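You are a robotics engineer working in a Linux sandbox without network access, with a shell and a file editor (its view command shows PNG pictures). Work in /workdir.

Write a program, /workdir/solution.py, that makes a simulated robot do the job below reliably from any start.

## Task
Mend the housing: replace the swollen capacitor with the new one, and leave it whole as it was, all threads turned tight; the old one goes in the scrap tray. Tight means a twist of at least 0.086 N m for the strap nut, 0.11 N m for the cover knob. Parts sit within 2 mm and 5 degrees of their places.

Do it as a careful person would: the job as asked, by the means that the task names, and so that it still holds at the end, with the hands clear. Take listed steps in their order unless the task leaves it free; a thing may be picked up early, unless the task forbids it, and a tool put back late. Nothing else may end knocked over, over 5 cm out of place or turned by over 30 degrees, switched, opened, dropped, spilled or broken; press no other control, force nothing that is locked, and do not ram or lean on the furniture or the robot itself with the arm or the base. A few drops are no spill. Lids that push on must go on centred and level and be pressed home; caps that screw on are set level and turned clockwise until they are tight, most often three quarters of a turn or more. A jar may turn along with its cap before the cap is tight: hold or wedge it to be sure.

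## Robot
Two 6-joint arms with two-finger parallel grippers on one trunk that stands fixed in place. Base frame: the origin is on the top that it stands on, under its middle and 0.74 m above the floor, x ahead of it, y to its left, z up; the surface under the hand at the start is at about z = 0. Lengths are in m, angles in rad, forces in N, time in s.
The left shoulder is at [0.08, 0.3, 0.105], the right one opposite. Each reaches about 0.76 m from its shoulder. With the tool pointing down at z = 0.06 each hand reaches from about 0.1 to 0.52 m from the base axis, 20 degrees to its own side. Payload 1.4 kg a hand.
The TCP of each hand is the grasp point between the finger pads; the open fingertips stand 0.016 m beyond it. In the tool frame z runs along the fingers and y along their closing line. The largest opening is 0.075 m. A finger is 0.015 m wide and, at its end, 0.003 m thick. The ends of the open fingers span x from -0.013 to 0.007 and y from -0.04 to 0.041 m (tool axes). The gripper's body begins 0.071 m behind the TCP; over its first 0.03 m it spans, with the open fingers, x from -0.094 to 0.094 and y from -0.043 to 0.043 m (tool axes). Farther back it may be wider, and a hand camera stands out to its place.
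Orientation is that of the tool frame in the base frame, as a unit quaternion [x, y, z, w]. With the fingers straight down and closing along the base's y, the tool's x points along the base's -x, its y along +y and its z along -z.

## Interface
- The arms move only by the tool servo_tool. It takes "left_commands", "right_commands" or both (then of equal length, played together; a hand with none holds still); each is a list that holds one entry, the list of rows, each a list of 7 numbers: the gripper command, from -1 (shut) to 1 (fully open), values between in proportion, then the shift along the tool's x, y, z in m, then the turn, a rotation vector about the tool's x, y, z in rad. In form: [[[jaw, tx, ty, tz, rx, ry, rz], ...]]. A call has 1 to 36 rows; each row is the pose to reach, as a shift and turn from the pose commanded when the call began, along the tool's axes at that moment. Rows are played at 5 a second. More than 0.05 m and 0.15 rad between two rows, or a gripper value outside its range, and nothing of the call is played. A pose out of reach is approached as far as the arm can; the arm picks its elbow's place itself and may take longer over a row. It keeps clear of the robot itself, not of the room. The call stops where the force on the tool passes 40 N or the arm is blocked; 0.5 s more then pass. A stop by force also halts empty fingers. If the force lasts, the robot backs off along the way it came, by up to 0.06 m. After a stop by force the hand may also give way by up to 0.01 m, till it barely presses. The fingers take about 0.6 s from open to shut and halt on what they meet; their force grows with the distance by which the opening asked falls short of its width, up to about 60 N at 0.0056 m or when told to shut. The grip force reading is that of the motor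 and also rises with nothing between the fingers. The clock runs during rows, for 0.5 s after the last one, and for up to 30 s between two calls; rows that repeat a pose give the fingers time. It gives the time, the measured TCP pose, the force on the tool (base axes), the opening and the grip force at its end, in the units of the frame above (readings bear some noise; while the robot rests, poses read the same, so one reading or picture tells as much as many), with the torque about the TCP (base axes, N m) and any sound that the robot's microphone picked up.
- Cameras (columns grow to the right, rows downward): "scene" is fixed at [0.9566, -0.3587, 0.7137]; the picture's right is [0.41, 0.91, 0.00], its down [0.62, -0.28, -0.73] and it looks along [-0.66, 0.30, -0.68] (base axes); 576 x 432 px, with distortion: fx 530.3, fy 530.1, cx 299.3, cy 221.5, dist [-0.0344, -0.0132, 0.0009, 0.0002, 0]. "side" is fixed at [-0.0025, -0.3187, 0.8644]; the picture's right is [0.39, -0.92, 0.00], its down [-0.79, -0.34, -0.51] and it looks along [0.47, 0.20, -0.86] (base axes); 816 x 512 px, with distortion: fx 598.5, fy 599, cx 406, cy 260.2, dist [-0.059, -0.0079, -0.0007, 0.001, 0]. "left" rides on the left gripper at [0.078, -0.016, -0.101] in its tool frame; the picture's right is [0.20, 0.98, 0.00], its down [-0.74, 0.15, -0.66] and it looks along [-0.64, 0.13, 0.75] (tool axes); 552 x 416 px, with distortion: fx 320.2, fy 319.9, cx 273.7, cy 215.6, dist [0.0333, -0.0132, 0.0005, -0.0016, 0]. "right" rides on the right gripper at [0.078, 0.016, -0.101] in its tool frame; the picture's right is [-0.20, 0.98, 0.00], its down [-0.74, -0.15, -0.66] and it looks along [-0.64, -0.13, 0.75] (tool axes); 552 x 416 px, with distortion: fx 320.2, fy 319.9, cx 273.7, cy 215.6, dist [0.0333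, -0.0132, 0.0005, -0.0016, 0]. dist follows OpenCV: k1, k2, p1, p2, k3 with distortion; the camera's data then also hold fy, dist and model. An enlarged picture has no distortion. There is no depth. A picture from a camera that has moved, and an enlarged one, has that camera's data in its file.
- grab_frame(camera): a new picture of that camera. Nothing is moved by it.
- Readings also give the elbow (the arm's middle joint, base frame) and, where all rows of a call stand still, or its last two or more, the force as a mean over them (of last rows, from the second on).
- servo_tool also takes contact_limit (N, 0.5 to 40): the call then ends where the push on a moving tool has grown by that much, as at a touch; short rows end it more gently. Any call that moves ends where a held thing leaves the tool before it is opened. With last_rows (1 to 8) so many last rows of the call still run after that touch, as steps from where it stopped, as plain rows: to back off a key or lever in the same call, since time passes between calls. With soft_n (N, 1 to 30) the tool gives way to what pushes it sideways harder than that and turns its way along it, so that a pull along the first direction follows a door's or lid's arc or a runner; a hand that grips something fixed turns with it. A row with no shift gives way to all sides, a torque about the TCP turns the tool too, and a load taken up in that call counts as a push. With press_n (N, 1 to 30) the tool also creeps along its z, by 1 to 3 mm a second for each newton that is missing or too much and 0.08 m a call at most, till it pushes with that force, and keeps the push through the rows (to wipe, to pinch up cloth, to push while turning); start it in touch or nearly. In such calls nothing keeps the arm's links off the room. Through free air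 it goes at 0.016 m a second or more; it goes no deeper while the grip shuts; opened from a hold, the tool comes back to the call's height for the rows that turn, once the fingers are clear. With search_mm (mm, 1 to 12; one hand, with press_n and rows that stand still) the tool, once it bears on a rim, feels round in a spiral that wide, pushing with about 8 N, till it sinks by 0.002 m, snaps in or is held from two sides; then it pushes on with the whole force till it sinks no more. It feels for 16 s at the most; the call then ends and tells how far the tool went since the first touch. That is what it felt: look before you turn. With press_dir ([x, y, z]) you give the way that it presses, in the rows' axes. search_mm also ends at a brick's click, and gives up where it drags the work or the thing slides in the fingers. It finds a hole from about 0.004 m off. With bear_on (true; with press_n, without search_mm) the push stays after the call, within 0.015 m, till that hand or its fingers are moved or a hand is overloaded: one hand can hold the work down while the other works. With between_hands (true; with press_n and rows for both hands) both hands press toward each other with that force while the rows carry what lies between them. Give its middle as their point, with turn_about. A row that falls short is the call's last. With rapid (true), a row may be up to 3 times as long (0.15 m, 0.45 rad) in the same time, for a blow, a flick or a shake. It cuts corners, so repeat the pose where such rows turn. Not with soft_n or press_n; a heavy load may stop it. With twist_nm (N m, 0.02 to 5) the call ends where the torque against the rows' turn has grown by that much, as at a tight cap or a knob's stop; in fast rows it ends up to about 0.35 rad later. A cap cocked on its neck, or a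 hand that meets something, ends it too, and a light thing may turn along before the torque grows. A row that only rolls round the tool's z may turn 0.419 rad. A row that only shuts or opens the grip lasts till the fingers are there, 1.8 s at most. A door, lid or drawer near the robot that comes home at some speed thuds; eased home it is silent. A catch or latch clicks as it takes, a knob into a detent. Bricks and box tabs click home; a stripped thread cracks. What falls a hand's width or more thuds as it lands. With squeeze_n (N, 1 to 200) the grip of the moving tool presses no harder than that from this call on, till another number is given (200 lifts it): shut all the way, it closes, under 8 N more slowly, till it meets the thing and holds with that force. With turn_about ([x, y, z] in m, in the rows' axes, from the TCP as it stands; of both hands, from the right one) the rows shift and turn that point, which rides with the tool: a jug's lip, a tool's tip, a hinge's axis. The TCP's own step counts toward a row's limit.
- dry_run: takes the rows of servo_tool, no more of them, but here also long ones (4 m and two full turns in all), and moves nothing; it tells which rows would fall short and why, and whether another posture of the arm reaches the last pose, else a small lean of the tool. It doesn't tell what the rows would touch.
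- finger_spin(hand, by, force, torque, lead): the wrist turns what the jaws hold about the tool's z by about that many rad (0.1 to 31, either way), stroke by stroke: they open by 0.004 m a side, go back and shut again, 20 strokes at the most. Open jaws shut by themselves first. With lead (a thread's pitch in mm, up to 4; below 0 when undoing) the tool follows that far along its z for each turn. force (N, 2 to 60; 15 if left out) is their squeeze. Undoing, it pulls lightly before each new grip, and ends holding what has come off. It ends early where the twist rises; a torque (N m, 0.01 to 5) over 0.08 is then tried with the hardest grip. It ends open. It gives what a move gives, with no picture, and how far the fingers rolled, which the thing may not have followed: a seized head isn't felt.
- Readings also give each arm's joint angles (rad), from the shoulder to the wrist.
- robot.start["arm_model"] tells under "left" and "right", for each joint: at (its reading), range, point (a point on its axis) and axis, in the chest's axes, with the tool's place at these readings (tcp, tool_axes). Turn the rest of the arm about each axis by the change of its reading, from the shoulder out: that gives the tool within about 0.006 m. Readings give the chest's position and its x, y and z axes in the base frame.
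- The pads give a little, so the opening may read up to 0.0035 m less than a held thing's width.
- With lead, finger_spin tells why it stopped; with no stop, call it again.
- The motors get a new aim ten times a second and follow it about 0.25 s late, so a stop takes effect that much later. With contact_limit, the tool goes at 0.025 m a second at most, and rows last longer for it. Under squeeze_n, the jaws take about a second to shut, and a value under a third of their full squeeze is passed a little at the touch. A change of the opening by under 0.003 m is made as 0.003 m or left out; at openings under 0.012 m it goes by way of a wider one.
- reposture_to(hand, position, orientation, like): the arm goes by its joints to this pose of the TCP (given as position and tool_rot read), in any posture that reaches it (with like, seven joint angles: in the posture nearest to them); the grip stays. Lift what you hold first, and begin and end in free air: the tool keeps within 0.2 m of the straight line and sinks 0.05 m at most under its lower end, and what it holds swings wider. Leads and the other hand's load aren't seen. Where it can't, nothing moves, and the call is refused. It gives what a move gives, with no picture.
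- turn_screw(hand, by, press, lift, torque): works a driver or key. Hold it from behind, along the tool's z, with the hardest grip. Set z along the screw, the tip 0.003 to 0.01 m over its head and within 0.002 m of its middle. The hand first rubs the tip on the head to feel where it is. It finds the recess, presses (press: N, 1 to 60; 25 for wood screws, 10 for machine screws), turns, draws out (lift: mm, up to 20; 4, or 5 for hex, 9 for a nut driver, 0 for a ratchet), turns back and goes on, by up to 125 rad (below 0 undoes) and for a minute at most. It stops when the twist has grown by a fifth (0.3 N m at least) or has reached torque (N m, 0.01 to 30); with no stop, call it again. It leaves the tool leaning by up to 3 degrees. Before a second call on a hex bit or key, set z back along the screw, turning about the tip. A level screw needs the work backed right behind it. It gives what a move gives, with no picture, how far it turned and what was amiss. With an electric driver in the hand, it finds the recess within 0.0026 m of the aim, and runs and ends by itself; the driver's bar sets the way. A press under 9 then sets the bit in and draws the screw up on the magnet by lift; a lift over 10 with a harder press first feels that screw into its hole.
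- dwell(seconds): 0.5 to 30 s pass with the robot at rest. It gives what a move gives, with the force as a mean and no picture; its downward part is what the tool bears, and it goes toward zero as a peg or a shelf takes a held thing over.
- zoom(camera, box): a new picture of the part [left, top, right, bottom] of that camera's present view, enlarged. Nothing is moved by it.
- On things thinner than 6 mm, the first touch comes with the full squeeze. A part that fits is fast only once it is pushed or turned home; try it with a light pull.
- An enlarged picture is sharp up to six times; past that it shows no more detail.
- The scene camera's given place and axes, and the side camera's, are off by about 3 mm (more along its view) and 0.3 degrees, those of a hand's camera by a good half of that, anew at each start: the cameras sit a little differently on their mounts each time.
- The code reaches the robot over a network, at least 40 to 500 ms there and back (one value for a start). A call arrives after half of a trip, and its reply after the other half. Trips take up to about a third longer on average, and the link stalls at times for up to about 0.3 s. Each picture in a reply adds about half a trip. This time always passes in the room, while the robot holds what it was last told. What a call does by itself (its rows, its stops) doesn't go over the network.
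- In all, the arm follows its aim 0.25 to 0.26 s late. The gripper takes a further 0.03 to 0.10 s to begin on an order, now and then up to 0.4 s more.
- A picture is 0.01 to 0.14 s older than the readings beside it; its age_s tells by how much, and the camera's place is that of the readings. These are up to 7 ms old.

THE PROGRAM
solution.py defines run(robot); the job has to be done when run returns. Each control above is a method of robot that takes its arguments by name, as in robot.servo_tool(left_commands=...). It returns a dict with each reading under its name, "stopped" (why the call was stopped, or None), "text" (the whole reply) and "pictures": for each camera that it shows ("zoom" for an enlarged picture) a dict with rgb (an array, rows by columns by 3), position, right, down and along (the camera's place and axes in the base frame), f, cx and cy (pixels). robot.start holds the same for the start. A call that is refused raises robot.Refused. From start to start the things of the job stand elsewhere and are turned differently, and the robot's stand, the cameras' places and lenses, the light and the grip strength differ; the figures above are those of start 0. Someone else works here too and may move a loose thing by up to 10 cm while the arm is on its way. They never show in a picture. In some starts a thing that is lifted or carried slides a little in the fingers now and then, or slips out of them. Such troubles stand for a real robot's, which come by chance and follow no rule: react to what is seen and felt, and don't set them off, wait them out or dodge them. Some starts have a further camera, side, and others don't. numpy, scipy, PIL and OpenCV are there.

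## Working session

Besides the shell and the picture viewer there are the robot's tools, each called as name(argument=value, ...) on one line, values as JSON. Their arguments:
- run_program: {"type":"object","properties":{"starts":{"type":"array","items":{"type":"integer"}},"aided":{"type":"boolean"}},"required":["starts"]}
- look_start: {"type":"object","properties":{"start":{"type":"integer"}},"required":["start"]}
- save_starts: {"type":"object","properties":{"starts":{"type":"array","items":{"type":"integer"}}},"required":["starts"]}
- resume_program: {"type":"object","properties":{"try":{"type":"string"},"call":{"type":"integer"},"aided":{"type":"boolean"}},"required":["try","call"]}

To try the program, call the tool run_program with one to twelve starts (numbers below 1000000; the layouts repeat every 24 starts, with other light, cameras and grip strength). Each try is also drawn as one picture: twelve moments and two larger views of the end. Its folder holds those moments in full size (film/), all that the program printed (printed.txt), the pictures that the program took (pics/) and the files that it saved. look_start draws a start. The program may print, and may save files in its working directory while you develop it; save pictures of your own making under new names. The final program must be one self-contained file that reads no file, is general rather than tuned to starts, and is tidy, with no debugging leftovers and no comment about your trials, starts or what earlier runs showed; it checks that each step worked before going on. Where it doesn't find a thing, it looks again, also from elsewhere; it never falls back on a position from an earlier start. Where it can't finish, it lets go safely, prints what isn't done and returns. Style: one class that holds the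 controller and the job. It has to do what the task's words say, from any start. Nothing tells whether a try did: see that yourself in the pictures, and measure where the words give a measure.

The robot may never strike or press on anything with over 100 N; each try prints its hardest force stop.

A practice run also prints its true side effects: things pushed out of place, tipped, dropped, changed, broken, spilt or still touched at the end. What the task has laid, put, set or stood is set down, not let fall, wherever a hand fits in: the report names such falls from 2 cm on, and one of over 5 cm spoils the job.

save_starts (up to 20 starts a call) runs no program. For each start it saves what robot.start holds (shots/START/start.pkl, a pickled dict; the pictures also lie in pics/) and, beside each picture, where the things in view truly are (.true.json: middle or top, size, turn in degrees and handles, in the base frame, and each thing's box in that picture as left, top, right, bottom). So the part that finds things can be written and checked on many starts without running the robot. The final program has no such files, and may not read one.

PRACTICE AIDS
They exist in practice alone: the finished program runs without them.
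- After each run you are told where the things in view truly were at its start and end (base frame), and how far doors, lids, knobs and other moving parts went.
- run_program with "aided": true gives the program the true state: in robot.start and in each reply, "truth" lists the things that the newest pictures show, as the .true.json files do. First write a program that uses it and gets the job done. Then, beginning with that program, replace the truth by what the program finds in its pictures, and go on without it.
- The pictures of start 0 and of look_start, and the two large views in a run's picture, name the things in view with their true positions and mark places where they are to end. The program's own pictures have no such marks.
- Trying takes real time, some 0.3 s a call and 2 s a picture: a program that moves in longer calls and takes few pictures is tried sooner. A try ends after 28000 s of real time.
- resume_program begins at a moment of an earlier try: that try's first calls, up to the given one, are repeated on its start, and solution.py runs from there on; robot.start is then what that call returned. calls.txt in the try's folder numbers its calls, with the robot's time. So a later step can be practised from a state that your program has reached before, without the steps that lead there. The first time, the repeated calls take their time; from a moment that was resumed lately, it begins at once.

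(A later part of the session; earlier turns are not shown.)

```bash
cd /workdir; cat src/g_find.py
```

```text
    # -------------------------------------------------------------- looking

    def look(self, point=None, radius=None):
        """A view from the hand, enlarged to this radius round a point if one is given, with the fingers masked."""
        side, lens = self.arm.side, self.arm.lens
        if point is None:
            picture = self.robot.grab_frame(camera=side)["pictures"][side]
        else:
            lens.pose = self.tool() @ self.camera_mount()
            half = max(radius * lens.focal[0] / np.linalg.norm(point - lens.pose[:3, 3]), lens.size[1] / 12)
            half = np.minimum(half * lens.size / lens.size[1], lens.size / 2)
            middle = np.clip(project(lens, point), half, lens.size - half)
            picture = self.robot.zoom(camera=side, box=[int(round(value)) for value in np.r_[middle - half, middle + half]])["pictures"]["zoom"]
        view = make_view(picture)
        view.q, view.sense, view.gap = self.joints(), self.arm.sense, self.gap()
        view.read = view.pose @ inverse(self.arm.mount)
        self.place_view(view)
        for solid in finger_solids(view.gap):
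            paint(view, view.blind, carry(view.tool, solid), 0.011 * view.focal[0])
        return view

    def place_view(self, view):
        view.tool = self.true_pose(view.q, view.read, view.sense)
        view.pose = view.tool @ self.camera_mount()

    def room_views(self):
        """A new view from each fixed camera, with the robot and the leaflet masked."""
        robot = MAST + [(place, 0.7 * size) for arm in self.arms.values() for place, size in self.links(arm)]
        cameras = [camera for camera in ("scene", "side") if camera in self.robot.start["pictures"]]
        return [masked(make_view(self.robot.grab_frame(camera=camera)["pictures"][camera]), robot) for camera in cameras]

    def without_decoys(self, view, thing):
        """The view with the leaflet and the other things of this one's colour masked."""
        others = [other for other in self.things.values() if other is not thing and other.sure and other.holder != "hand"
                  and other.kind.colour in (None, thing.kind.colour) and not (other.holder == "housing" and self.closed() and other.name != "knob")]
        return masked(view, [(place, size + 0.004) for other in others for place, size in self.solids(other)[:1 if other.kind is LEAFLET else None]])

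    def closed(self):
        return "cover" not in self.things or self.things["cover"].holder == "housing"

    def find_camera(self):
        """Find from the outline of the open fingers where the camera sits on the hand."""
        view = self.look(self.tool()[:3, 3], 0.045)
        view.pose, view.blind = self.arm.mount, np.zeros_like(view.blind)
        shape = finger_outline(view.gap)
        place, _ = slide_shape(view, shape, np.eye(4), 5 * MM)
        fit = fit_shape([view], shape, place, np.r_[[3 * MM] * 3, [1e-5] * 3], np.array([2, 1, 0.6, 0.5]) * MM, np.eye(4))
        if fit.support > 0.7:
            self.arm.lens_shift = -fit.place[:3, 3]
        return fit.support > 0.7

    def map_table(self, views):
        """Map the table's top: the convex outline of the even wood that these views show joined to the things on it."""
        side = int(len(self.cells) ** 0.5)
        marks = np.array([self.middle(thing)[:2] for thing in self.things.values()] + [(0, 0)])
        nearest = np.linalg.norm(self.cells[:, None, :2] - marks, axis=2).min(1)
        top = self.bare | (nearest < 0.04)
        for view in views:
            grey = cv2.GaussianBlur(view.image.mean(-1), (0, 0), 1)
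            even = np.hypot(*np.gradient(grey)) < 0.028
            wood = spot_values(view, cv2.medianBlur(tint(view, "wood"), 5) * even, self.cells, np.zeros((1, 2))) > 0.7
            wood = cv2.morphologyEx(wood.reshape(side, side).astype(np.uint8), cv2.MORPH_OPEN, np.ones((7, 7), np.uint8))
            regions = cv2.connectedComponents(wood, connectivity=4)[1].ravel()
            top |= np.isin(regions, regions[(nearest < 0.1) & (regions > 0)])
        hull = cv2.convexHull(cv2.findNonZero(top.reshape(side, side).astype(np.uint8)))
        self.bare = cv2.fillConvexPoly(np.zeros((side, side), np.uint8), hull, 1).ravel() > 0

    def survey(self, views):
        """Look in these views for the things that have not been found yet; gives the names of those still missing."""
        things = self.things
        for name, kind in (("housing", HOUSING), ("leaflet", LEAFLET), ("tray", TRAY), ("new capacitor", CAPACITOR), ("board", BOARD)):
            if name in things:
                continue
            thing = new_thing(name, kind, sure=kind not in (CAPACITOR, BOARD))
            seen = [self.without_decoys(view, thing) for view in views]
            if kind is LEAFLET and "housing" in things:
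                thing.local = find_leaflet(views, self.middle(things["housing"]))
            elif kind is CAPACITOR:
                thing.local = next((pose(point) for point, score in find_patches(seen, kind) if score > 0.4), None)
            elif kind is BOARD and "new capacitor" in things:
                thing.local = find_flat(seen, kind, self.middle(things["new capacitor"]), 0.16)
            elif kind in (HOUSING, TRAY):
                thing.local = find_flat(seen, kind)
            if thing.local is not None:
                things[name] = thing
        return [name for name in ("housing", "leaflet", "tray", "new capacitor") if name not in things]

    def sight_housing(self, reach=4 * MM, view=None):
        """Look at the housing and correct the arm by it; tells whether it is within reach of where it should be."""
        place, closed = self.housing(), self.closed()
        view = view or self.look(place[:3, 3] + 0.045 * EZ, 0.08 + reach)
        view = masked(view, [(at, size + 0.002) for at, size in self.solids(self.held)] if self.held else [])
        shape = closed_outline if closed else open_outline([name for name, thing in self.things.items() if thing.holder == "housing"])
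        spread, reaches = np.r_[[0.01] * 3, 0.04, 0.04, 0.1], np.array([4 if closed else 3, 2, 1, 0.8]) * MM
        fit = fit_shape([view], shape, slide_shape(view, shape, place, reach)[0], spread, reaches)
        if not closed and (not self.yaw_known or fit.support < 0.7 and reach > 0.02):
            fit = recognise(view, shape, [place @ upright(CENTRE, yaw) for yaw in np.arange(0, 2 * np.pi, 5 * DEG)], reach, spread, reaches)
        if fit.support < (0.55 if closed else 0.7) or fit.count < 60:
            return False
        change = difference(fit.place, place)
        if not (closed or self.yaw_known):
            self.move_housing(upright(place[:3, 3], heading(fit.place[:3, 0])))
            cover = self.things["cover"]
            cover.seat = inverse(self.housing()) @ place @ cover.seat
            self.yaw_known = True
        elif len(self.sightings) > 4 and (np.linalg.norm(change[:2]) > 5 * MM or abs(change[5]) > 4 * DEG):
            self.move_housing(fit.place)
        self.note(view, fit.place, fit.information)
        return True

    def scan_housing(self, views):
        """Take the housing to stand where its rim shows best in these views."""
        place, shape = self.housing(), closed_outline if self.closed() else rim_outline
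        fits = [scan(self.without_decoys(view, self.things["housing"]), shape, place, 0.12) for view in views]
        fit = max(fits, key=lambda entry: entry.support * (entry.count > 60))
        if fit.support > 0.6 and fit.count > 60:
            self.move_housing(upright(fit.place[:3, 3], heading(place[:3, 0])))

    def check_housing(self):
        """Make sure of the housing's place, and find it again if it has been moved."""
        if self.sight_housing() or self.sight_housing(0.025):
            return
        housing = self.things["housing"]
        housing.sure = False
        raise Mishap("the housing is not where it was")

    def sight(self, thing, reach=0.012):
        """Look at a thing on the table and take up its place; tells whether it is still there, or hidden."""
        place, kind = self.place(thing), thing.kind
        view = self.look(self.middle(thing), kind.size.max() * 0.6 + 0.008 + reach / 2)
        rise = min(0.06 * kind.size.max(), 0.003)
        spread = np.r_[0.008, 0.008, rise, 1e-3, 1e-3, 0.1] if self.standing(thing) else np.r_[0.006, 0.006, 0.004, 0.04, 0.04, 0.06]
        fit = track(view, self.showing(thing), place, reach, spread)
        if fit.count <= 25:
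            return True
        if fit.support < 0.85 and kind is not COVER:
            other = find_posture(view, kind, self.middle(thing))
            fit = other if other.support > fit.support + 0.1 and self.plausible(view, kind, other, 0.6) else fit
        if not self.plausible(view, kind, fit):
            return False
        self.adopt(thing, fit.place)
        return True

    def adopt(self, thing, place):
        """Take it that a thing lies on the table as it was seen."""
        if thing.kind is NUT and thing.sure and place[:3, 2] @ thing.local[:3, 2] < -0.5:
            place = overturned(NUT, place)
        place = aligned(thing.kind, place, thing.local)
        thing.fallen |= place[2, 2] < 0.7
        thing.local = upright(place[:3, 3], heading(place[:3, 0])) if place[2, 2] > 0.985 else place

    def check_face(self, nut):
        """Look from above at a nut that has fallen, to see which way up it stands."""
        if self.approach(self.vantages(self.middle(nut), 0.1)) is not None and self.sight(nut) and self.standing(nut):
            if streaks(self.look(self.middle(nut), 0.02), nut.local) > 0.04:
                nut.local = overturned(NUT, nut.local)

    def showing(self, thing):
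        """The shape of a thing on the table, less what its neighbours hide."""
        middle, kind = self.middle(thing)[None], thing.kind
        near = [solid for solid in self.obstacles(thing) if kind.size.min() * 0.6 < distances(middle, solid)[0] < 0.1]
        return screened(kind.outline, self.place(thing), near)

    def plausible(self, view, kind, fit, share=0.0):
        """Whether a fit has enough edges, with this share of its outline in view, and the thing's colour within them."""
        place, size = kind.solids[-1]
        pixels = project(view, carry(fit.place, skin((place, 0.7 * size), size.max() / 4)))
        seen = in_sight(view, pixels)
        whole = len(kind.outline(carry(inverse(fit.place), view.pose[:3, 3])))
        coloured = kind is COVER or seen.any() and sample(tint(view, kind.colour), pixels[seen]).mean() > 0.15
        return fit.support > 0.65 and fit.count > share * whole and coloured

    def sight_held(self):
        """See how the thing lies in the fingers, keeping to how it was taken unless another way fits far better; tells whether that is clear."""
        thing, kind = self.held, self.held.kind
        view = self.look(self.middle(thing), kind.size.max() * 0.6 + 0.012)
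        view.pose, pads = self.camera_mount(), np.array([0, 0, 0.01])
        firm = np.r_[2 * MM, 0.6 * MM, MM, 0.002, 0.002 if kind is COVER else 0.03, 0.005]
        loose = np.r_[4 * MM, 1.5 * MM, 4 * MM, 0.08, 0.12, 0.08]
        fit = track(view, kind.outline, thing.local, 0.005, firm if thing.square else loose)
        best, square, least = fit.support, thing.square, 0.5 if kind is COVER else 0.6
        skews = [CENTRE] + [0.25 * sign * axis for axis in (EX, EZ) for sign in (1, -1)]
        for skew, turn in product(skews, (0, 0.15, -0.15, 0.35, -0.35, 0.6, -0.6)) if best < (least + 0.1 if square else 0.85) else ():
            place = pose(pads, rot(EY * turn) @ rot(skew)) @ pose(-pads) @ thing.local
            start = slide_shape(view, kind.outline, place, 0.012)[0]
            other = fit_shape([view], kind.outline, start, loose, np.array([3, 2, 1, 0.6]) * MM, place)
            change = difference(other.place @ inverse(thing.local) @ pose(pads), pose(pads))
            merit = other.support - 0.1 * thing.square - 0.2 * np.linalg.norm(change[3:]) - 8 * np.linalg.norm(change[:3])
            if merit > best and other.count > 20:
                fit, best, square = other, merit, False
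        if fit.support > least:
            thing.local = fit.place
            thing.square = square or np.linalg.norm(difference(squared(kind, fit.place), fit.place)[3:]) < 3 * DEG
        return fit.support > least

    def sight_seated(self, thing):
        """How a part lies over its seat: its height and its tilt. One that is not there is taken to have fallen."""
        self.check_housing()
        kind, place = thing.kind, shifted(self.home(thing), thing.raised * EZ)
        view = self.look(carry(place, kind.middle), kind.size.max() * 0.6 + 0.012)
        fit = track(view, self.showing(thing), place, 0.006, np.r_[0.3 * MM, 0.3 * MM, 4 * MM, 0.02, 0.02, 0.02])
        if fit.count > 25 and not self.plausible(view, kind, fit):
            self.lose(thing)
            raise Mishap(f"the {thing.name} is not in its place")
        return fit.place[2, 3] - self.home(thing)[2, 3], np.arccos(min(fit.place[2, 2], 1))

    def sight_flat(self, thing, view, reach, point=None):
        """Take up the place of the tray or the board from a view of the hand, and correct the arm by it."""
        place, fits = self.place(thing) if point is None else upright(point), []
        for span in (reach, 0.014):
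            turns = [place @ upright(CENTRE, yaw) for yaw in np.arange(0, np.pi, 9 * DEG)]
            fits.append(recognise(view, thing.kind.outline, turns, span, np.r_[0.01, 0.01, 0.005, 0.02, 0.02, 0.1], np.array([6, 4, 2, 1.5]) * MM))
            place = flattened(fits[-1].place)
        fit = max(fits, key=lambda entry: entry.support)
        if fit.support < 0.6 or fit.count < 60:
            return False
        thing.local, thing.sure = flattened(self.note(view, fit.place, fit.information, flat=True)), True
        return True

    def patches(self, thing, view, point, reach):
        """Places near a point at which the view shows the thing's colour."""
        return [foot for foot, _ in find_patches([self.without_decoys(view, thing)], thing.kind, point, reach, self.obstacles(thing))]

    def spot(self, thing, point):
        """Look for a thing, lying in any way, round this point."""
        kind, wide, board = thing.kind, self.look(), self.things.get("board")
        if board and np.linalg.norm(self.middle(board) - point) < 0.13:
            self.sight_flat(board, wide, 0.025)
        if kind is TRAY:
            return any(self.sight_flat(thing, wide, 0.04, foot) for foot in self.patches(thing, wide, point, 0.14)[:3])
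        if kind is COVER:
            fit = scan(masked(wide, self.solids(self.things["housing"])[:1]), kind.outline, upright(point), 0.12)
            if self.plausible(wide, kind, fit, 0.5):
                self.adopt(thing, fit.place)
            return self.plausible(wide, kind, fit, 0.5)
        for foot in self.patches(thing, wide, point, 0.14)[:3]:
            if np.linalg.norm((foot - point)[:2]) > 0.035 and self.approach(self.vantages(foot + 0.01 * EZ, 0.1)) is not None:
                point = foot
                foot = next(iter(self.patches(thing, self.look(), foot, 0.025)), foot)
            if self.make_out(thing, foot + kind.middle[2] * EZ):
                return True
        return False

    def make_out(self, thing, middle):
        """Look closely at how a part lies about this point; tells whether it is there."""
        kind, fits = thing.kind, []
        while len(fits) < 2 and not (fits and fits[0].support > 0.9):
            view = self.look(middle, kind.size.max() * 0.6 + 0.02)
            fit = find_posture(view, kind, middle)
            if not self.plausible(view, kind, fit, 0.6):
                break
            fits.append(fit)
            middle = carry(fit.place, kind.middle)
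        if fits:
            self.adopt(thing, max(fits, key=lambda entry: entry.support).place)
        return bool(fits)

    def clues(self, thing):
        """Places at which to look for a thing, the likeliest first."""
        last = self.middle(thing) * (1, 1, 0)
        yield last
        for region in ((last, 0.2), ((0.15, 0), 0.7)):
            views = [self.without_decoys(view, thing) for view in self.room_views()]
            yield from (point * (1, 1, 0) for point, _ in find_patches(views, thing.kind, *region, self.obstacles(thing))[:2])
        yield from (last + 0.1 * level(turn) for turn in np.arange(6) * np.pi / 3)

    def locate(self, thing):
        """Find a thing on the table with the hand's camera, wherever it has got to."""
        if not self.held:
            self.set_jaw(WIDE)
        for point in self.clues(thing):
            vantages = self.vantages(point + 0.01 * EZ, 0.13 if thing.kind.size.max() > 0.1 else 0.1)
            if self.approach(vantages) is not None and self.spot(thing, point):
                thing.sure = True
                return
        raise Unfinished(f"the {thing.name} cannot be found")
```

```bash
cd /workdir; cat src/d_parts.py
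```

```text
# ------------------------------------------------------------------ the things of the job

# Each thing's frame lies under its middle as it stands upright. The housing's x runs along the strap.
STUDS = np.array([[-31.25, -31.25, 0], [31.25, -31.25, 0]]) * MM
SOCKET = STUDS.mean(0)
SWITCH = brick(-26.3, 28.2, 23.4, 19.4, 15, 32.2, 35.3 * DEG)
TERMINAL = brick(27.3, 28.3, 30.4, 14, 15, 27.4, -35.3 * DEG)
PLATE, STRAP_GRIP = brick(0, 0, 76, 14, 0, 2.4), brick(0, 0, 23.8, 11.7, 2.4, 13.5)
PLUG, CAN = brick(0, 0, 24, 10, 0, 7), brick(0, 0, 38, 20, 7, 37)
PLANK, RAILS = brick(0, 0, 120, 120, 0, 11), [brick(0, y, 38, 5, 11, 20) for y in (8, -8)]
SHEET = pose((0, -0.0965, 0.002), rot(EX * 60 * DEG))


def foot_outline(eye):
    return np.vstack([ring(EZ * 0.3 * MM, 70 * MM, eye, 150, 1, "near"),
                      ring(EZ * 10.6 * MM, 66.05 * MM, eye, 150, 1, "brow", 4.37 * MM)])


def dome_outline(eye):
    outline = np.vstack([ring(EZ * 53.13 * MM, 55.19 * MM, eye, 150, 1, "brow", 7 * MM),
                         ring(EZ * 10.9 * MM, 64.9 * MM, eye, 150, 1, "near"),
                         ring(EZ * 60 * MM, 14 * MM, eye, 40, 1, "near")])
    return unhidden(outline, eye, [(0, 0, 0.0605, 0, 0.0555), (0, 0, 0.016, 0.066, 0.092)])


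def cover_outline(eye):
    boss = np.vstack([barrel(14.05 * MM, 0.06, 71.75 * MM, eye, 48), ring(EZ * 71.75 * MM, 4.85 * MM, eye, 24, 1)])
    return np.vstack([dome_outline(eye), boss[boss[:, 2] > 0.0602]])


def closed_outline(eye):
    foot = unhidden(foot_outline(eye), eye, [(0, 0, 0.0605, 0, 0.0715), (0, 0, 0.0632, 0, 0.024)])
    return np.vstack([foot, placed(pose(0.016 * EZ), dome_outline(eye - 0.016 * EZ))])


def rim_outline(eye):
    return np.vstack([unhidden(foot_outline(eye), eye, [(0, 0, 0.0665, 0.02, 0.025)]),
                      ring(EZ * 23.4 * MM, 66 * MM, eye, 150, 1, "brow", MM),
                      ring(EZ * 23.35 * MM, 63 * MM, eye, 120, -1, "near"),
                      ring(EZ * 14.9 * MM, 62 * MM, eye, 120, -1, "far")])


def open_outline(inside):
    """The open housing with these parts in it."""
    post = [(0, 0, 0.0048, 0.015, 0.0975)]
    pillars = [(x, y, 0.0054, 0.015, 0.055) for x, y, _ in STUDS]
    nuts = [(x, y, 0.0098, 0.057, 0.075) for k, (x, y, _) in enumerate(STUDS) if f"nut {k + 1}" in inside]
    loose = [brick(0, -31.25, 43, 25, 16, 56)] if any("capacitor" in name for name in inside) else []
    if "strap" in inside:
        loose += [brick(0, -31.25, 77, 15, 54.5, 58.5), brick(0, -31.25, 25.5, 13.5, 57, 70)]

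    def shape(eye):
        blocks = np.vstack([block(*SWITCH, eye, 1, MM), block(*TERMINAL, eye, 0, 0.7 * MM, True),
                            ring(SWITCH[0][:3, 3] + 12.6 * MM * EZ, 3.8 * MM, eye, 16, -1, "far"),
                            oblong(SOCKET + 23.8 * MM * EZ, 0.038, 0.022, MM), oblong(SOCKET + 23.8 * MM * EZ, 0.025, 0.011, MM)])
        stem = np.vstack([flanks(CENTRE, 3.9 * MM, 0.025, 0.082, eye, 0, 2 * MM), flanks(CENTRE, 4.1 * MM, 0.087, 0.094, eye, 0, MM),
                          ring(EZ * 0.097, 3.1 * MM, eye, 16)])
        legs = np.vstack([part for stud in STUDS for part in (flanks(stud, 4.8 * MM, 0.025, 0.054, eye, 0, 2 * MM),
                          flanks(stud, 2.5 * MM, 0.059, 0.065, eye, 0, MM), ring(stud + 67.9 * MM * EZ, 1.5 * MM, eye, 12))])
        parts = [unhidden(rim_outline(eye), eye, post + pillars + nuts, loose + [grown(SWITCH, MM), grown(TERMINAL, MM)]),
                 unhidden(blocks[blocks[:, 2] > 0.017], eye, post + pillars + nuts, loose),
                 unhidden(stem, eye, pillars + nuts, loose), unhidden(legs, eye, post + nuts, loose)]
        if "strap" in inside:
            parts.append(unhidden(block(pose(SOCKET + 55.3 * MM * EZ) @ STRAP_GRIP[0], STRAP_GRIP[1], eye, 0, MM), eye, post + nuts))
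        return np.vstack(parts)
    return shape


def knob_outline(eye):
    bore = ring(CENTRE, 4.2 * MM, eye, 28 if eye[2] < -0.02 else 0)
    return np.vstack([barrel(12.2 * MM, 0, 17.7 * MM, eye, 48, 3.9 * MM), bore])


def nut_outline(eye):
    return np.vstack([barrel(8.55 * MM, 0, 11.85 * MM, eye, 40), ring(EZ * (11.85 * MM if eye[2] > 6 * MM else 0), 2.9 * MM, eye, 16)])


def strap_outline(eye):
    """The plate mirrors what is round it, so of its sides only those show well that are turned away from the eye."""
    sides = oblong(2.4 * MM * EZ, 0.076, 0.0135, 4 * MM, 2 * MM)
    plate = [sides[((eye - sides[:, :3]) * sides[:, 6:9]).sum(1) < 0]] + [ring((x, 0, 2.4 * MM), 2.95 * MM, eye, 24) for x in STUDS[:, 0]]
    return np.vstack([unhidden(np.vstack(plate), eye, boxes=[grown(STRAP_GRIP, 0.4 * MM)]), block(*STRAP_GRIP, eye, 0, 1.2 * MM, spacing=MM)])


def capacitor_outline(eye):
    plug = block(*PLUG, eye, 0, MM, spacing=MM)
    return np.vstack([unhidden(block(*CAN, eye, 0, 1.3 * MM), eye, boxes=[brick(0, 0, 25, 11, -0.5, 6.5)]),
                      unhidden(plug[plug[:, 2] < 6 * MM], eye, boxes=[grown(CAN, 0.4 * MM)])])


def tray_outline(eye):
    return np.vstack([block(*brick(0, 0, 130, 110, 0, 30), eye, 1, MM, spacing=3 * MM), oblong(0.03 * EZ, 0.124, 0.104, 8 * MM, 8 * MM)])


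def board_outline(eye):
    return np.vstack([block(*PLANK, eye, 1, 0.7 * MM, spacing=3 * MM)] + [block(*rail, eye, 0, 0.5 * MM) for rail in RAILS])


def leaflet_marks():
    """Points on the leaflet's face, weighted by how dark its drawings make them."""
    x, y = np.meshgrid(np.linspace(-195, 195, 16), np.linspace(12, 285, 11))
    drawings = [(-152, 75, 37, 1), (50, 70, 44, 1), (151, 67, 45, 1), (-51, 38, 42, 0.5), (-152, 186, 40, 0.7),
                (-51, 186, 38, 0.5), (50, 186, 38, 0.4), (151, 186, 38, 0.35)]
    dark = sum(depth * np.clip((radius - np.hypot(x - a, y - b)) / 14 + 0.5, 0, 1) for a, b, radius, depth in drawings)
    weights = (dark - cv2.GaussianBlur(dark, (0, 0), 1.6, borderType=cv2.BORDER_REFLECT)).ravel()
    return carry(SHEET, np.c_[x.ravel(), y.ravel(), 0 * weights] * MM), weights / weights.clip(0).sum()


def kind(outline, solids, colour=None, radii=(0, 0), period=0.0, **handling):
    """What a thing looks like: radii bound its patch of colour, period is the turn after which it looks the same (0: any)."""
    points = np.vstack([skin(solid, max(4 * MM, solid[1].max() / 7)) for solid in solids])
    return SimpleNamespace(outline=outline, solids=solids, colour=colour, radii=np.array(radii) * MM, period=period, skin=points,
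                           middle=(points.min(0) + points.max(0)) / 2, size=np.ptp(points, axis=0), **handling)


def part(outline, solids, colour, radii, period, hold, width, opening, squeeze, leans, entry, rest=0.0, pitch=0.0, twist=0.0):
    """A part of the housing, in mm: the height and width at which it is held, the height over its seat at which it
    first meets the housing, and that at which its thread begins. twist is the torque reading at which it counts as tight."""
    shape = kind(outline, solids, colour, radii, period, hold=hold * MM, width=width * MM, opening=opening * MM, squeeze=squeeze,
                 leans=leans, entry=entry * MM, rest=rest * MM, pitch=pitch * MM, twist=twist)
    shape.tilts = (0, 0.15, 0.3, 0.45) if shape.size[2] < 0.02 else (0,)  # those from which it settles upright
    return shape


HOUSING = kind(closed_outline, [drum(0, 0, 70, 0, 15), drum(0, 0, 4.2, 15, 97), SWITCH, TERMINAL, brick(0, -31.25, 38, 22, 15, 24)]
               + [drum(x, y, *rest) for x, y, _ in STUDS / MM for rest in ((4.8, 15, 55.3), (2.5, 55.3, 68))]
               + [brick(*level(turn)[:2] * 65, 5, 34, 15, 24, turn) for turn in np.arange(12) * np.pi / 6], "brown", (42, 95))
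TRAY = kind(tray_outline, [brick(0, 0, 130, 110, 0, 4)] + [brick(x, 0, 3.5, 110, 0, 30) for x in (63.5, -63.5)]
            + [brick(0, y, 130, 3.5, 0, 30) for y in (53.5, -53.5)], "red", (36, 100), np.pi)
BOARD = kind(board_outline, [PLANK, *RAILS], "board", (36, 100), np.pi)
LEAFLET = kind(None, [(SHEET @ pose((0, 0.152, -0.005)), np.array([0.44, 0.325, 0.03])), brick(0, 45, 300, 120, 0, 150)])
COVER = part(cover_outline, [drum(0, 0, 62, 0, 60), drum(0, 0, 65, 8, 12), drum(0, 0, 14, 60, 72)], "brown", (36, 90), 0,
             68.4, 28, 50, 45, (0.3, 0.38, 0.46, 0.54), 81)
KNOB = part(knob_outline, [drum(0, 0, 12.5, 0, 18)], "brass", (7, 21), 0, 8.5, 24, 34, 20, (0.22, 0.3, 0.12, 0.4), 9, 7.5, 1.25, 0.25)
NUT = part(nut_outline, [drum(0, 0, 8.7, 0, 12)], "brass", (5, 15), 0, 9.4, 17, 24, 20, (0.22, 0.3, 0.12, 0.4), 10.3, 5.1, 0.8, 0.2)
STRAP = part(strap_outline, [PLATE, STRAP_GRIP], "red", (5, 19), np.pi, 8.7, 23.5, 32, 25, (0.1, 0.2, 0.3, 0.0, 0.4), 12.6)
CAPACITOR = part(capacitor_outline, [PLUG, CAN], "blue", (9, 30), np.pi, 31, 37.5, 42.5, 40, (0.1, 0.2, 0.3, 0.0, 0.4), 5.8)
SWOLLEN = SimpleNamespace(**{**vars(CAPACITOR), "colour": "soot"})

# The parts in the order in which they come off, with their seats in the housing.
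PARTS = {"knob": (KNOB, 88 * MM * EZ), "cover": (COVER, 16 * MM * EZ), "nut 1": (NUT, STUDS[0] + 57.6 * MM * EZ),
         "nut 2": (NUT, STUDS[1] + 57.6 * MM * EZ), "strap": (STRAP, SOCKET + 55.3 * MM * EZ),
         "old capacitor": (SWOLLEN, SOCKET + 18 * MM * EZ), "new capacitor": (CAPACITOR, SOCKET + 18 * MM * EZ)}


def new_thing(name, kind, holder="table", local=None, sure=True):
    """A thing of the job; local is its place in the frame of its holder: the table, the housing or the hand."""
    return SimpleNamespace(name=name, kind=kind, holder=holder, local=local, sure=sure, raised=0.0, turn=0.0, misses=0, doubts=0,
                           fallen=False)


def postures(kind):
    """The ways in which a part may lie, as rotations."""
    yaws = np.arange(0, 2 * np.pi, 15 * DEG)
    if not kind.period:
        return [np.eye(3)] + [rot(EZ * yaw) @ rot(EX * np.pi / 2) for yaw in yaws] + [rot(EX * np.pi)] * (kind is KNOB)
    tilts = [rot(EX * tilt * DEG) for tilt in (70, 90, 110)] + [rot(EY * np.pi / 2)] * (kind is not STRAP)
    return [rot(EZ * yaw) @ tilt for tilt in tilts for yaw in yaws] + [rot(EZ * yaw) @ rot(EX * tilt) for tilt in (0, np.pi) for yaw in yaws[:12]]


def find_posture(view, kind, middle):
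    """The best fit of a part that lies in any way about this point."""
    places = [pose(middle - turn @ kind.middle, turn) for turn in postures(kind)]
    spread, reaches = np.r_[0.01, 0.01, 0.006, 0.15, 0.15, 0.15], np.array([3, 2, 1.5, 1, 0.7]) * MM
    erect, tumbled = ([place for place in places if (place[2, 2] > 0.99) == up] for up in (True, False))
    fits = [recognise(view, kind.outline, group, 0.3 * kind.size.max() + 0.004, spread, reaches, most) for group, most in ((erect, 6), (tumbled, 24))]
    return max(fits, key=lambda fit: (fit.count > 25) * (fit.support + 0.04 * (fit.place[2, 2] > 0.98)))


def overturned(kind, place):
    """The place of a part that has been turned end over end about its middle."""
    return place @ pose(kind.middle, rot(EX * np.pi)) @ pose(-kind.middle)


def streaks(view, place):
    """How strongly the upper face of a standing nut is streaked; its top is plain, and its underside has rays round the hole."""
    face = np.array([[radius * level(turn) for radius in np.linspace(4.4, 6.8, 4) * MM] for turn in np.arange(64) * np.pi / 32])
    shades = sample(view.image, project(view, face + carry(place, NUT.middle) + NUT.middle)).mean((1, 2))
    return np.linalg.norm(np.fft.rfft(shades)[5:20]) / 32


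def aligned(kind, place, like):
    """The same place of a symmetric thing, turned about its own axis so as to be most like another."""
    turn = heading(place[:3, :3].T @ like[:3, 0])
    return place @ upright(CENTRE, turn - wrap(turn, kind.period) if kind.period else turn)


def squared(kind, local):
    """A part's place in the tool frame once the pads have pushed it into line between them."""
    closing = local[1, :3]
    if kind.period or abs(closing[2]) > 0.7:
        index = np.abs(closing).argmax() if kind.period else 2
        axis = np.eye(3)[index] * np.sign(closing[index])
    else:
        axis = closing if kind is COVER else unit(closing * (1, 1, 0))
    turn = rot(np.cross(local[:3, :3] @ axis, EY)) @ local[:3, :3]
    centre = kind.middle if abs(closing[2]) > 0.7 else kind.hold * EZ
    return pose(carry(local, centre) * (1, 0, 1) - turn @ centre, turn)


def screened(shape, place, solids):
    """The shape of a thing at this place, less what these solids hide."""
    cylinders = [(*at[:2, 3], size[0], at[2, 3] - size[1] / 2, at[2, 3] + size[1] / 2) for at, size in solids if len(size) == 2]
    boxes = [grown(solid, MM) for solid in solids if len(solid[1]) == 3]
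    return lambda eye: placed(inverse(place), unhidden(placed(place, shape(eye)), carry(place, eye), cylinders, boxes))


def masked(view, solids):
    """A copy of the view that is blind to these solids."""
    view = SimpleNamespace(**{**vars(view), "blind": view.blind.copy()})
    for solid in solids:
        points = skin(solid, solid[1].max() / 2)
        points = points[carry(inverse(view.pose), points)[:, 2] > 0.02]
        if len(points):
            paint(view, view.blind, points)
    return view


def find_patches(views, kind, centre=(0.15, 0), reach=0.7, solids=()):
    """Places on the table or on these solids where a patch of the thing's colour and size shows, the likeliest first, with their scores."""
    points = grounded(lattice(centre, reach, kind.radii[0] / 2), solids)
    scores = sum(blob_scores(view, kind.colour, points + kind.middle[2] * EZ, *kind.radii) for view in views)
    return [(points[index], scores[index]) for index in peaks(points, scores, kind.radii[1], 0.15, 4)]


def find_flat(views, kind, *region):
    """The place of a large thing that stands flat on the table, or None."""
    best = 0.95, None
    for point, score in find_patches(views, kind, *region):
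        fits = []
        for view in views:
            centre = point
            for reach in (0.036, 0.014):
                places = [upright(centre, yaw) for yaw in np.arange(0, kind.period or 0.1, 10 * DEG)]
                fits.append(recognise(view, kind.outline, places, reach, np.r_[0.02, 0.02, 1e-4, 1e-3, 1e-3, 0.2], np.array([6, 4, 3, 2]) * MM))
                centre = fits[-1].place[:3, 3]
        fit = max(fits, key=lambda entry: entry.support * entry.count)
        best = max(best, (fit.support + 0.6 * score, flattened(fit.place)), key=lambda entry: entry[0])
    return best[1]


def find_leaflet(views, housing):
    """The place of the leaflet, whose face is turned toward the housing, or None."""
    marks, weights = leaflet_marks()
    points, yaws = lattice(housing, 0.54, 0.03), np.arange(0, 2 * np.pi, 9 * DEG)
    offsets = housing[:2] - points[:, :2]
    ahead, aside = offsets @ np.array([np.sin(yaws), -np.cos(yaws)]), offsets @ np.array([np.cos(yaws), np.sin(yaws)])
    scores = sum(pattern_scores(view, marks, weights, points, yaws) for view in views) * ((ahead > 0.17) & (np.abs(aside) < 0.3))
    best = 0.32, None
    for index in peaks(points, scores.max(1), 0.05, 0.1, 8):
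        point, yaw = points[index], yaws[scores[index].argmax()]
        for step in (0.008, 0.003):
            near, turns = lattice(point, 4 * step, step), yaw + np.arange(-4, 5) * 5 * step
            fine = sum(pattern_scores(view, marks, weights, near, turns) for view in views)
            point, yaw = near[fine.max(1).argmax()], turns[fine.max(0).argmax()]
        best = max(best, (fine.max(), upright(point, yaw)), key=lambda entry: entry[0])
    return best[1]
```

```bash
cd /workdir; cat src/e_control.py
```

```text
# ------------------------------------------------------------------ the job

class Unfinished(Exception):
    """The job cannot go on."""


class Mishap(Exception):
    """A step went wrong and may be tried again."""


# What the readings miss, and where the housing stands: the joints' offsets, ripple and play, the shift and tilt of the arm's
# foot, the shift of the hand off its roll axis, the turn of its camera about the fingertips, and the housing's x, y and yaw.
BEND, FOOT, HAND, CAMERA, SITE = slice(0, 19), slice(19, 24), slice(24, 27), slice(27, 30), slice(30, 33)
FIX_DOUBT = np.r_[np.r_[1.2, 1.2, 1.2, 2, 2, 3, [0.25] * 12, 0.05] * DEG, [5 * MM] * 3, [0.7 * DEG] * 2,
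                  MM, MM, 0.3 * MM, [0.2 * DEG] * 3, 4 * MM, 4 * MM, 0.05]
FLEX = np.array([0, 0.05, 0.12, 0.33, 1.1, 0]) * DEG  # how far each joint gives for each N m
PLAY = np.array([-0.12, 0, 0, 0, 0, 0]) * DEG  # how far each joint stays behind its motor
SLACK = np.array([3.5, 6.5, 9, 5.5, 2, 4]) * 1e-3  # how far each joint trails its command
STRETCHED = 0.9  # the angle of the elbow under which the arm is slow to settle
ROLLS = np.array([0, 0.5, -0.5, 1, -1, 1.3, -1.3, 1.55, -1.55, 1.8, -1.8])  # yaws of the hand from the outward direction
WIDE = 0.075
HOVER = 0.024  # the height over a part of the housing at which the hand arrives and leaves
# Steps round a seat that has been missed, in ever other directions and slowly widening.
PROBES = [(1 + count / 12) * level(2.4 * count) for count in range(13)]


class Job:
    def __init__(self, robot):
        self.robot = robot
        self.reading = robot.start
        self.arms = {side: self.read_arm(side) for side in ("left", "right")}
        self.arm = self.arms["right"]
        self.things = {}
        self.held = None
        self.sightings = []
        self.reserved = {}
        self.barred = []
        self.sounds = ""
        self.cells = lattice((0.15, 0), 0.7, 0.005)
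        self.bare = np.zeros(len(self.cells), bool)
        self.yaw_known = False

    # -------------------------------------------------------------- readings

    def read_arm(self, side):
        start = self.robot.start
        model = start["arm_model"][side]
        chest = pose(start["chest position"], np.array(start["chest axes"], float).T)
        limits = np.array(model["range"])[JOINTS]
        tool = pose(model["tcp"], Rotation.from_matrix(np.array(model["tool_axes"]).T).as_matrix())
        arm = SimpleNamespace(side=side, at=np.array(model["at"])[JOINTS], low=limits[:, 0], high=limits[:, 1],
                              points=carry(chest, np.array(model["point"])[JOINTS]), tool=chest @ tool,
                              axes=unit(np.array(model["axis"])[JOINTS]) @ chest[:3, :3].T, lens=make_view(start["pictures"][side]),
                              lens_shift=np.zeros(3), jaw=1.0, sense=0.0, lead=np.zeros(6), guess=0 * FIX_DOUBT, fix=0 * FIX_DOUBT)
        arm.mount = inverse(self.read_pose(arm)) @ arm.lens.pose
        arm.skin = hand_skin(arm.mount)
        return arm

    def receive(self, reading):
        self.reading = reading
        self.sounds += str(reading.get("heard", ""))

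    def value(self, name, arm=None):
        return np.asarray(self.reading[f"{(arm or self.arm).side}_{name}"], float)

    def joints(self, arm=None):
        return self.value("joint angles", arm)[JOINTS]

    def gap(self):
        return float(self.value("finger_gap"))

    def read_pose(self, arm=None):
        arm = arm or self.arm
        return pose(self.value("position", arm), chain(arm, self.joints(arm))[0][:3, :3])

    def fine_joints(self):
        """The joint readings, refined by the finer reading of the hand's position."""
        q = self.joints()
        tool, points, axes = chain(self.arm, q)
        return q + np.linalg.pinv(jacobian(tool[:3, 3], points, axes)[:3], 0.05) @ (self.value("position") - tool[:3, 3])

    def bending(self, q, sense):
        """How the corrections of the joints act on their angles."""
        return np.c_[np.eye(6), np.diag(np.sin(2 * q)), np.diag(np.cos(2 * q)), np.eye(6)[0] * sense]

    def true_arm(self, q, sense=None):
        """The arm's model with the corrections that hold near this posture."""
        arm, sense = self.arm, self.arm.sense if sense is None else sense
        error = FLEX * gravity_torques(*chain(arm, q)) + PLAY * sense + self.bending(q, sense) @ arm.fix[BEND]
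        foot = nudged(pose(arm.points[0]), np.r_[arm.fix[FOOT], 0]) @ pose(-arm.points[0])
        return SimpleNamespace(at=arm.at - error, points=carry(foot, arm.points), axes=arm.axes @ foot[:3, :3].T,
                               tool=foot @ arm.tool @ pose(arm.fix[HAND]), low=arm.low, high=arm.high)

    def true_chain(self, q, sense=None):
        return chain(self.true_arm(q, sense), q)

    def true_pose(self, q, read, sense):
        return self.true_chain(q, sense)[0] @ inverse(chain(self.arm, q)[0]) @ read

    def tool(self):
        """Where the hand truly is, as far as is known."""
        return self.true_pose(self.joints(), self.read_pose(), self.arm.sense)

    def camera_mount(self):
        return pose(TIP, rot(self.arm.fix[CAMERA])) @ pose(self.arm.lens_shift - TIP) @ self.arm.mount

    def housing(self):
        x, y, yaw = self.arm.fix[SITE]
        return upright((x, y, 0), yaw)

    def outward(self, point):
        return heading(point - self.arm.points[0])

    def hand_yaw(self):
        tool = self.tool()
        out = self.outward(tool[:3, 3])
        return out + wrap(facing(tool) - out)

    def reach(self, points, arm=None):
        """How far points lie from the arm's base, seen from above."""
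        return np.linalg.norm((points - (arm or self.arm).points[0])[..., :2], axis=-1)

    def joints_for(self, goal, near=None, margin=0.04):
        """The joint readings at which the hand truly is at goal, or None."""
        arm, q = self.arm, near
        if near is None:
            out, q = self.outward(goal[:3, 3]), arm.at.copy()
            q[0] += arm.axes[0, 2] * wrap(out - self.outward(arm.tool[:3, 3]))
            q[5] += np.sign(arm.axes[5, 2]) * wrap(facing(goal) - out)
            if not arm.low[5] - 0.5 < q[5] < arm.high[5] + 0.5:
                return None
        for _ in range(2):
            q = solve_joints(self.true_arm(q), goal, q, margin)
            if q is None:
                break
        return q

    # -------------------------------------------------------------- learning the arm's errors

    def note(self, view, place, information, flat=False):
        """Take a sighting of the housing, or of something flat on the table, into the arm's corrections."""
        turn = np.kron(np.eye(2), view.pose[:3, :3])
        self.sightings.append(SimpleNamespace(q=view.q, sense=view.sense, read=view.read, flat=flat,
                                              seen=inverse(view.pose) @ place, information=turn.T @ information @ turn))
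        self.calibrate(view.q)
        self.place_view(view)
        return view.pose @ self.sightings[-1].seen

    def calibrate(self, near):
        """Fit the corrections to all sightings, trusting most the recent ones from postures like this one."""
        arm = self.arm
        for _ in range(3):
            normal = np.diag(1 / FIX_DOUBT ** 2)
            target = normal @ (arm.guess - arm.fix)
            for age, sighting in enumerate(self.sightings[::-1]):
                tool, points, axes = self.true_chain(sighting.q, sighting.sense)
                tool = tool @ inverse(chain(arm, sighting.q)[0]) @ sighting.read
                camera = tool @ self.camera_mount()
                place = camera @ sighting.seen
                by_joints = jacobian(place[:3, 3], points, axes)
                by_turn = jacobian(place[:3, 3], carry(tool, TIP), tool[:3, :3].T)
                by_tilt = jacobian(place[:3, 3], points[:1], np.eye(3)[:2])
                rates = np.c_[by_joints @ self.bending(sighting.q, sighting.sense), np.eye(6)[:, :3], by_tilt,
                              np.eye(6)[:, :3] @ tool[:3, :3], by_turn, -np.eye(6)[:, [0, 1, 5]] * (not sighting.flat)]
                turn = np.kron(np.eye(2), camera[:3, :3])
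                spread = np.linalg.inv(turn @ sighting.information @ turn.T + 1e-3 * np.eye(6))
                slack = (0.01 + min(0.09, 0.3 * np.abs(sighting.q - near).max() + 0.02 * age)) * DEG
                doubt = [1, 1, 0.7 * MM, 0.5 * DEG, 0.5 * DEG, 10] if sighting.flat else [0.1 * MM] * 3 + [0.1 * DEG] * 3
                weight = np.linalg.inv(spread + by_joints @ by_joints.T * slack ** 2 + np.diag(doubt) ** 2)
                error = difference(flattened(place) if sighting.flat else self.housing(), place)
                sighting.misfit = error @ weight @ error
                weight /= 1 + sighting.misfit / 60
                normal += rates.T @ weight @ rates
                target += rates.T @ weight @ error
            arm.fix += np.linalg.solve(normal, target)

    def move_housing(self, place):
        """Take it that the housing now stands at this place, and keep what its sightings have taught."""
        place = flattened(place)
        change = inverse(self.housing()) @ place
        for sighting in self.sightings:
            if not sighting.flat:
                sighting.seen = sighting.seen @ change
        step = np.r_[place[:2, 3], heading(place[:3, 0])] - self.arm.fix[SITE]
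        self.arm.guess[SITE] += step
        self.arm.fix[SITE] += step

    # -------------------------------------------------------------- moving

    def command(self, rows, bound=False, **options):
        """Play rows, and keep track of how far each joint's command leads the joint; bound: something holds the hand."""
        arm, before = self.arm, self.fine_joints()
        aim = chain(arm, before + arm.lead)[0] @ pose(rows[-1][1:4], rot(rows[-1][4:]))
        self.receive(self.robot.servo_tool(**{f"{arm.side}_commands": [rows]}, **options))
        stopped = self.reading["stopped"]
        aimed = None if stopped else solve_joints(arm, aim, self.joints(), -0.1)
        if not stopped and (aimed is None or aimed[2] < STRETCHED or not bound and (np.abs(aimed - self.joints()) > SLACK + 0.02).any()):
            self.come_to_rest()
        elif stopped and self.held:
            self.receive(self.robot.dwell(seconds=1.5))
        after = self.fine_joints()
        arm.sense = float(np.clip(arm.sense + (after[0] - before[0]) / 0.003, -1, 1))
        arm.lead = np.zeros(6) if aimed is None else aimed - after
        if not bound:
            arm.lead = np.clip(arm.lead, -SLACK, SLACK)
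        if self.held and self.gap() < 0.75 * min(self.held.width, self.held.kind.size.min()):
            name = self.held.name
            self.lose(self.held)
            raise Mishap(f"the {name} slipped out of the fingers")
        if stopped and "twist_nm" not in options:
            raise Mishap(f"a move was cut short: {stopped}")
        return stopped

    def come_to_rest(self):
        for _ in range(6):
            before = self.value("position")
            self.receive(self.robot.dwell(seconds=0.5))
            if np.linalg.norm(self.value("position") - before) < 0.8 * MM:
                break

    def play(self, path, jaw=None, **options):
        """Move through these joint readings, taking up the joints' slack, after setting the jaw if that is given."""
        arm, rows, stopped = self.arm, [], None
        last, lead, poses = self.fine_joints(), np.clip(arm.lead, -SLACK, SLACK), []
        for q in path:
            lead, last = np.clip(lead + 1.5 * (q - last), -SLACK, SLACK), q
            poses.append(chain(arm, np.clip(q + lead, arm.low, arm.high))[0])
        if jaw is not None:
            arm.jaw, rows = jaw, [[jaw, 0, 0, 0, 0, 0, 0]]
        while (poses or rows) and not stopped:
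            origin, last, turn = inverse(chain(arm, self.fine_joints() + arm.lead)[0]), np.eye(4), np.zeros(3)
            while poses:
                step = difference(origin @ poses[0], last)
                count = int(max(np.linalg.norm(step[:3]) / 0.048, np.linalg.norm(step[3:]) / (0.44 if "rapid" in options else 0.148))) + 1
                if len(rows) + count > 36:
                    break
                for k in range(count):
                    row = nudged(last, step * (k + 1) / count)
                    turn = unwound(rotvec(row), turn)
                    rows.append([arm.jaw, *row[:3, 3].tolist(), *turn.tolist()])
                last = origin @ poses.pop(0)
            stopped, rows = self.command(rows, **options), []
        return stopped

    def straight(self, goal, pace=0.03, start=None, near=None, margin=0.005):
        """Joint readings along a straight line to goal, or None where the arm cannot follow it."""
        start, near = (self.tool(), self.joints()) if start is None else (start, near)
        step = difference(goal, start)
        count = int(max(np.linalg.norm(step[:3]) / pace, np.linalg.norm(step[3:]) / min(0.13, 20 * pace))) + 1
        path = []
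        for k in range(count):
            near = self.joints_for(nudged(start, step * (k + 1) / count), near, margin)
            if near is None:
                return None
            path.append(near)
        return path

    def slide(self, goal, pace=0.02, **options):
        path = self.straight(goal, pace)
        if path is None:
            raise Mishap("a place is out of the arm's reach")
        return self.play(path, **options)

    def follow(self, poses, **options):
        """Move through poses that lie close together."""
        q, path = self.joints(), []
        for goal in poses:
            q = self.joints_for(goal, q, 0.005)
            if q is None:
                raise Mishap("a place is out of the arm's reach")
            path.append(q)
        return self.play(path, **options)

    def draw_back(self, shift):
        """Move the hand as much of this shift as the arm can, or else straight up."""
        shifts = (share * way for way in (shift, np.linalg.norm(shift) * EZ) for share in (1, 0.8, 0.6, 0.3))
        self.play(next(filter(None, (self.straight(shifted(self.tool(), way), 0.01) for way in shifts)), []))

    def rise(self, height):
        self.draw_back(height * EZ)

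    def off(self, goal):
        """How far the fingertips are from where this pose has them."""
        return np.linalg.norm(carry(self.tool(), TIP) - carry(goal, TIP))

    def settle(self, goal, tolerance=0.5 * MM, tries=3):
        """Creep to goal until the hand rests within tolerance of it."""
        for _ in range(tries):
            error = difference(goal, self.tool())
            if np.linalg.norm(error[:3]) + 0.03 * np.linalg.norm(error[3:]) < tolerance:
                break
            self.slide(goal, 0.01)

    def sweep(self, q0, q1):
        """Joint readings in even steps from one posture to another."""
        fine = [chain(self.arm, q0 + (q1 - q0) * share)[0] for share in np.linspace(0, 1, 9)]
        steps = np.array([difference(b, a) for a, b in zip(fine, fine[1:])])
        length = max(np.linalg.norm(steps[:, :3], axis=1).max() / 0.04, np.linalg.norm(steps[:, 3:], axis=1).max() / 0.13)
        count = int(max(8 * length, np.abs(q1 - q0).max() / 0.16)) + 1
        return [q0 + (q1 - q0) * (k + 1) / count for k in range(count)]

    def set_jaw(self, opening=None, **options):
        """Open the fingers to this width, or shut them."""
        self.play([], jaw_for(opening), **options)
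```

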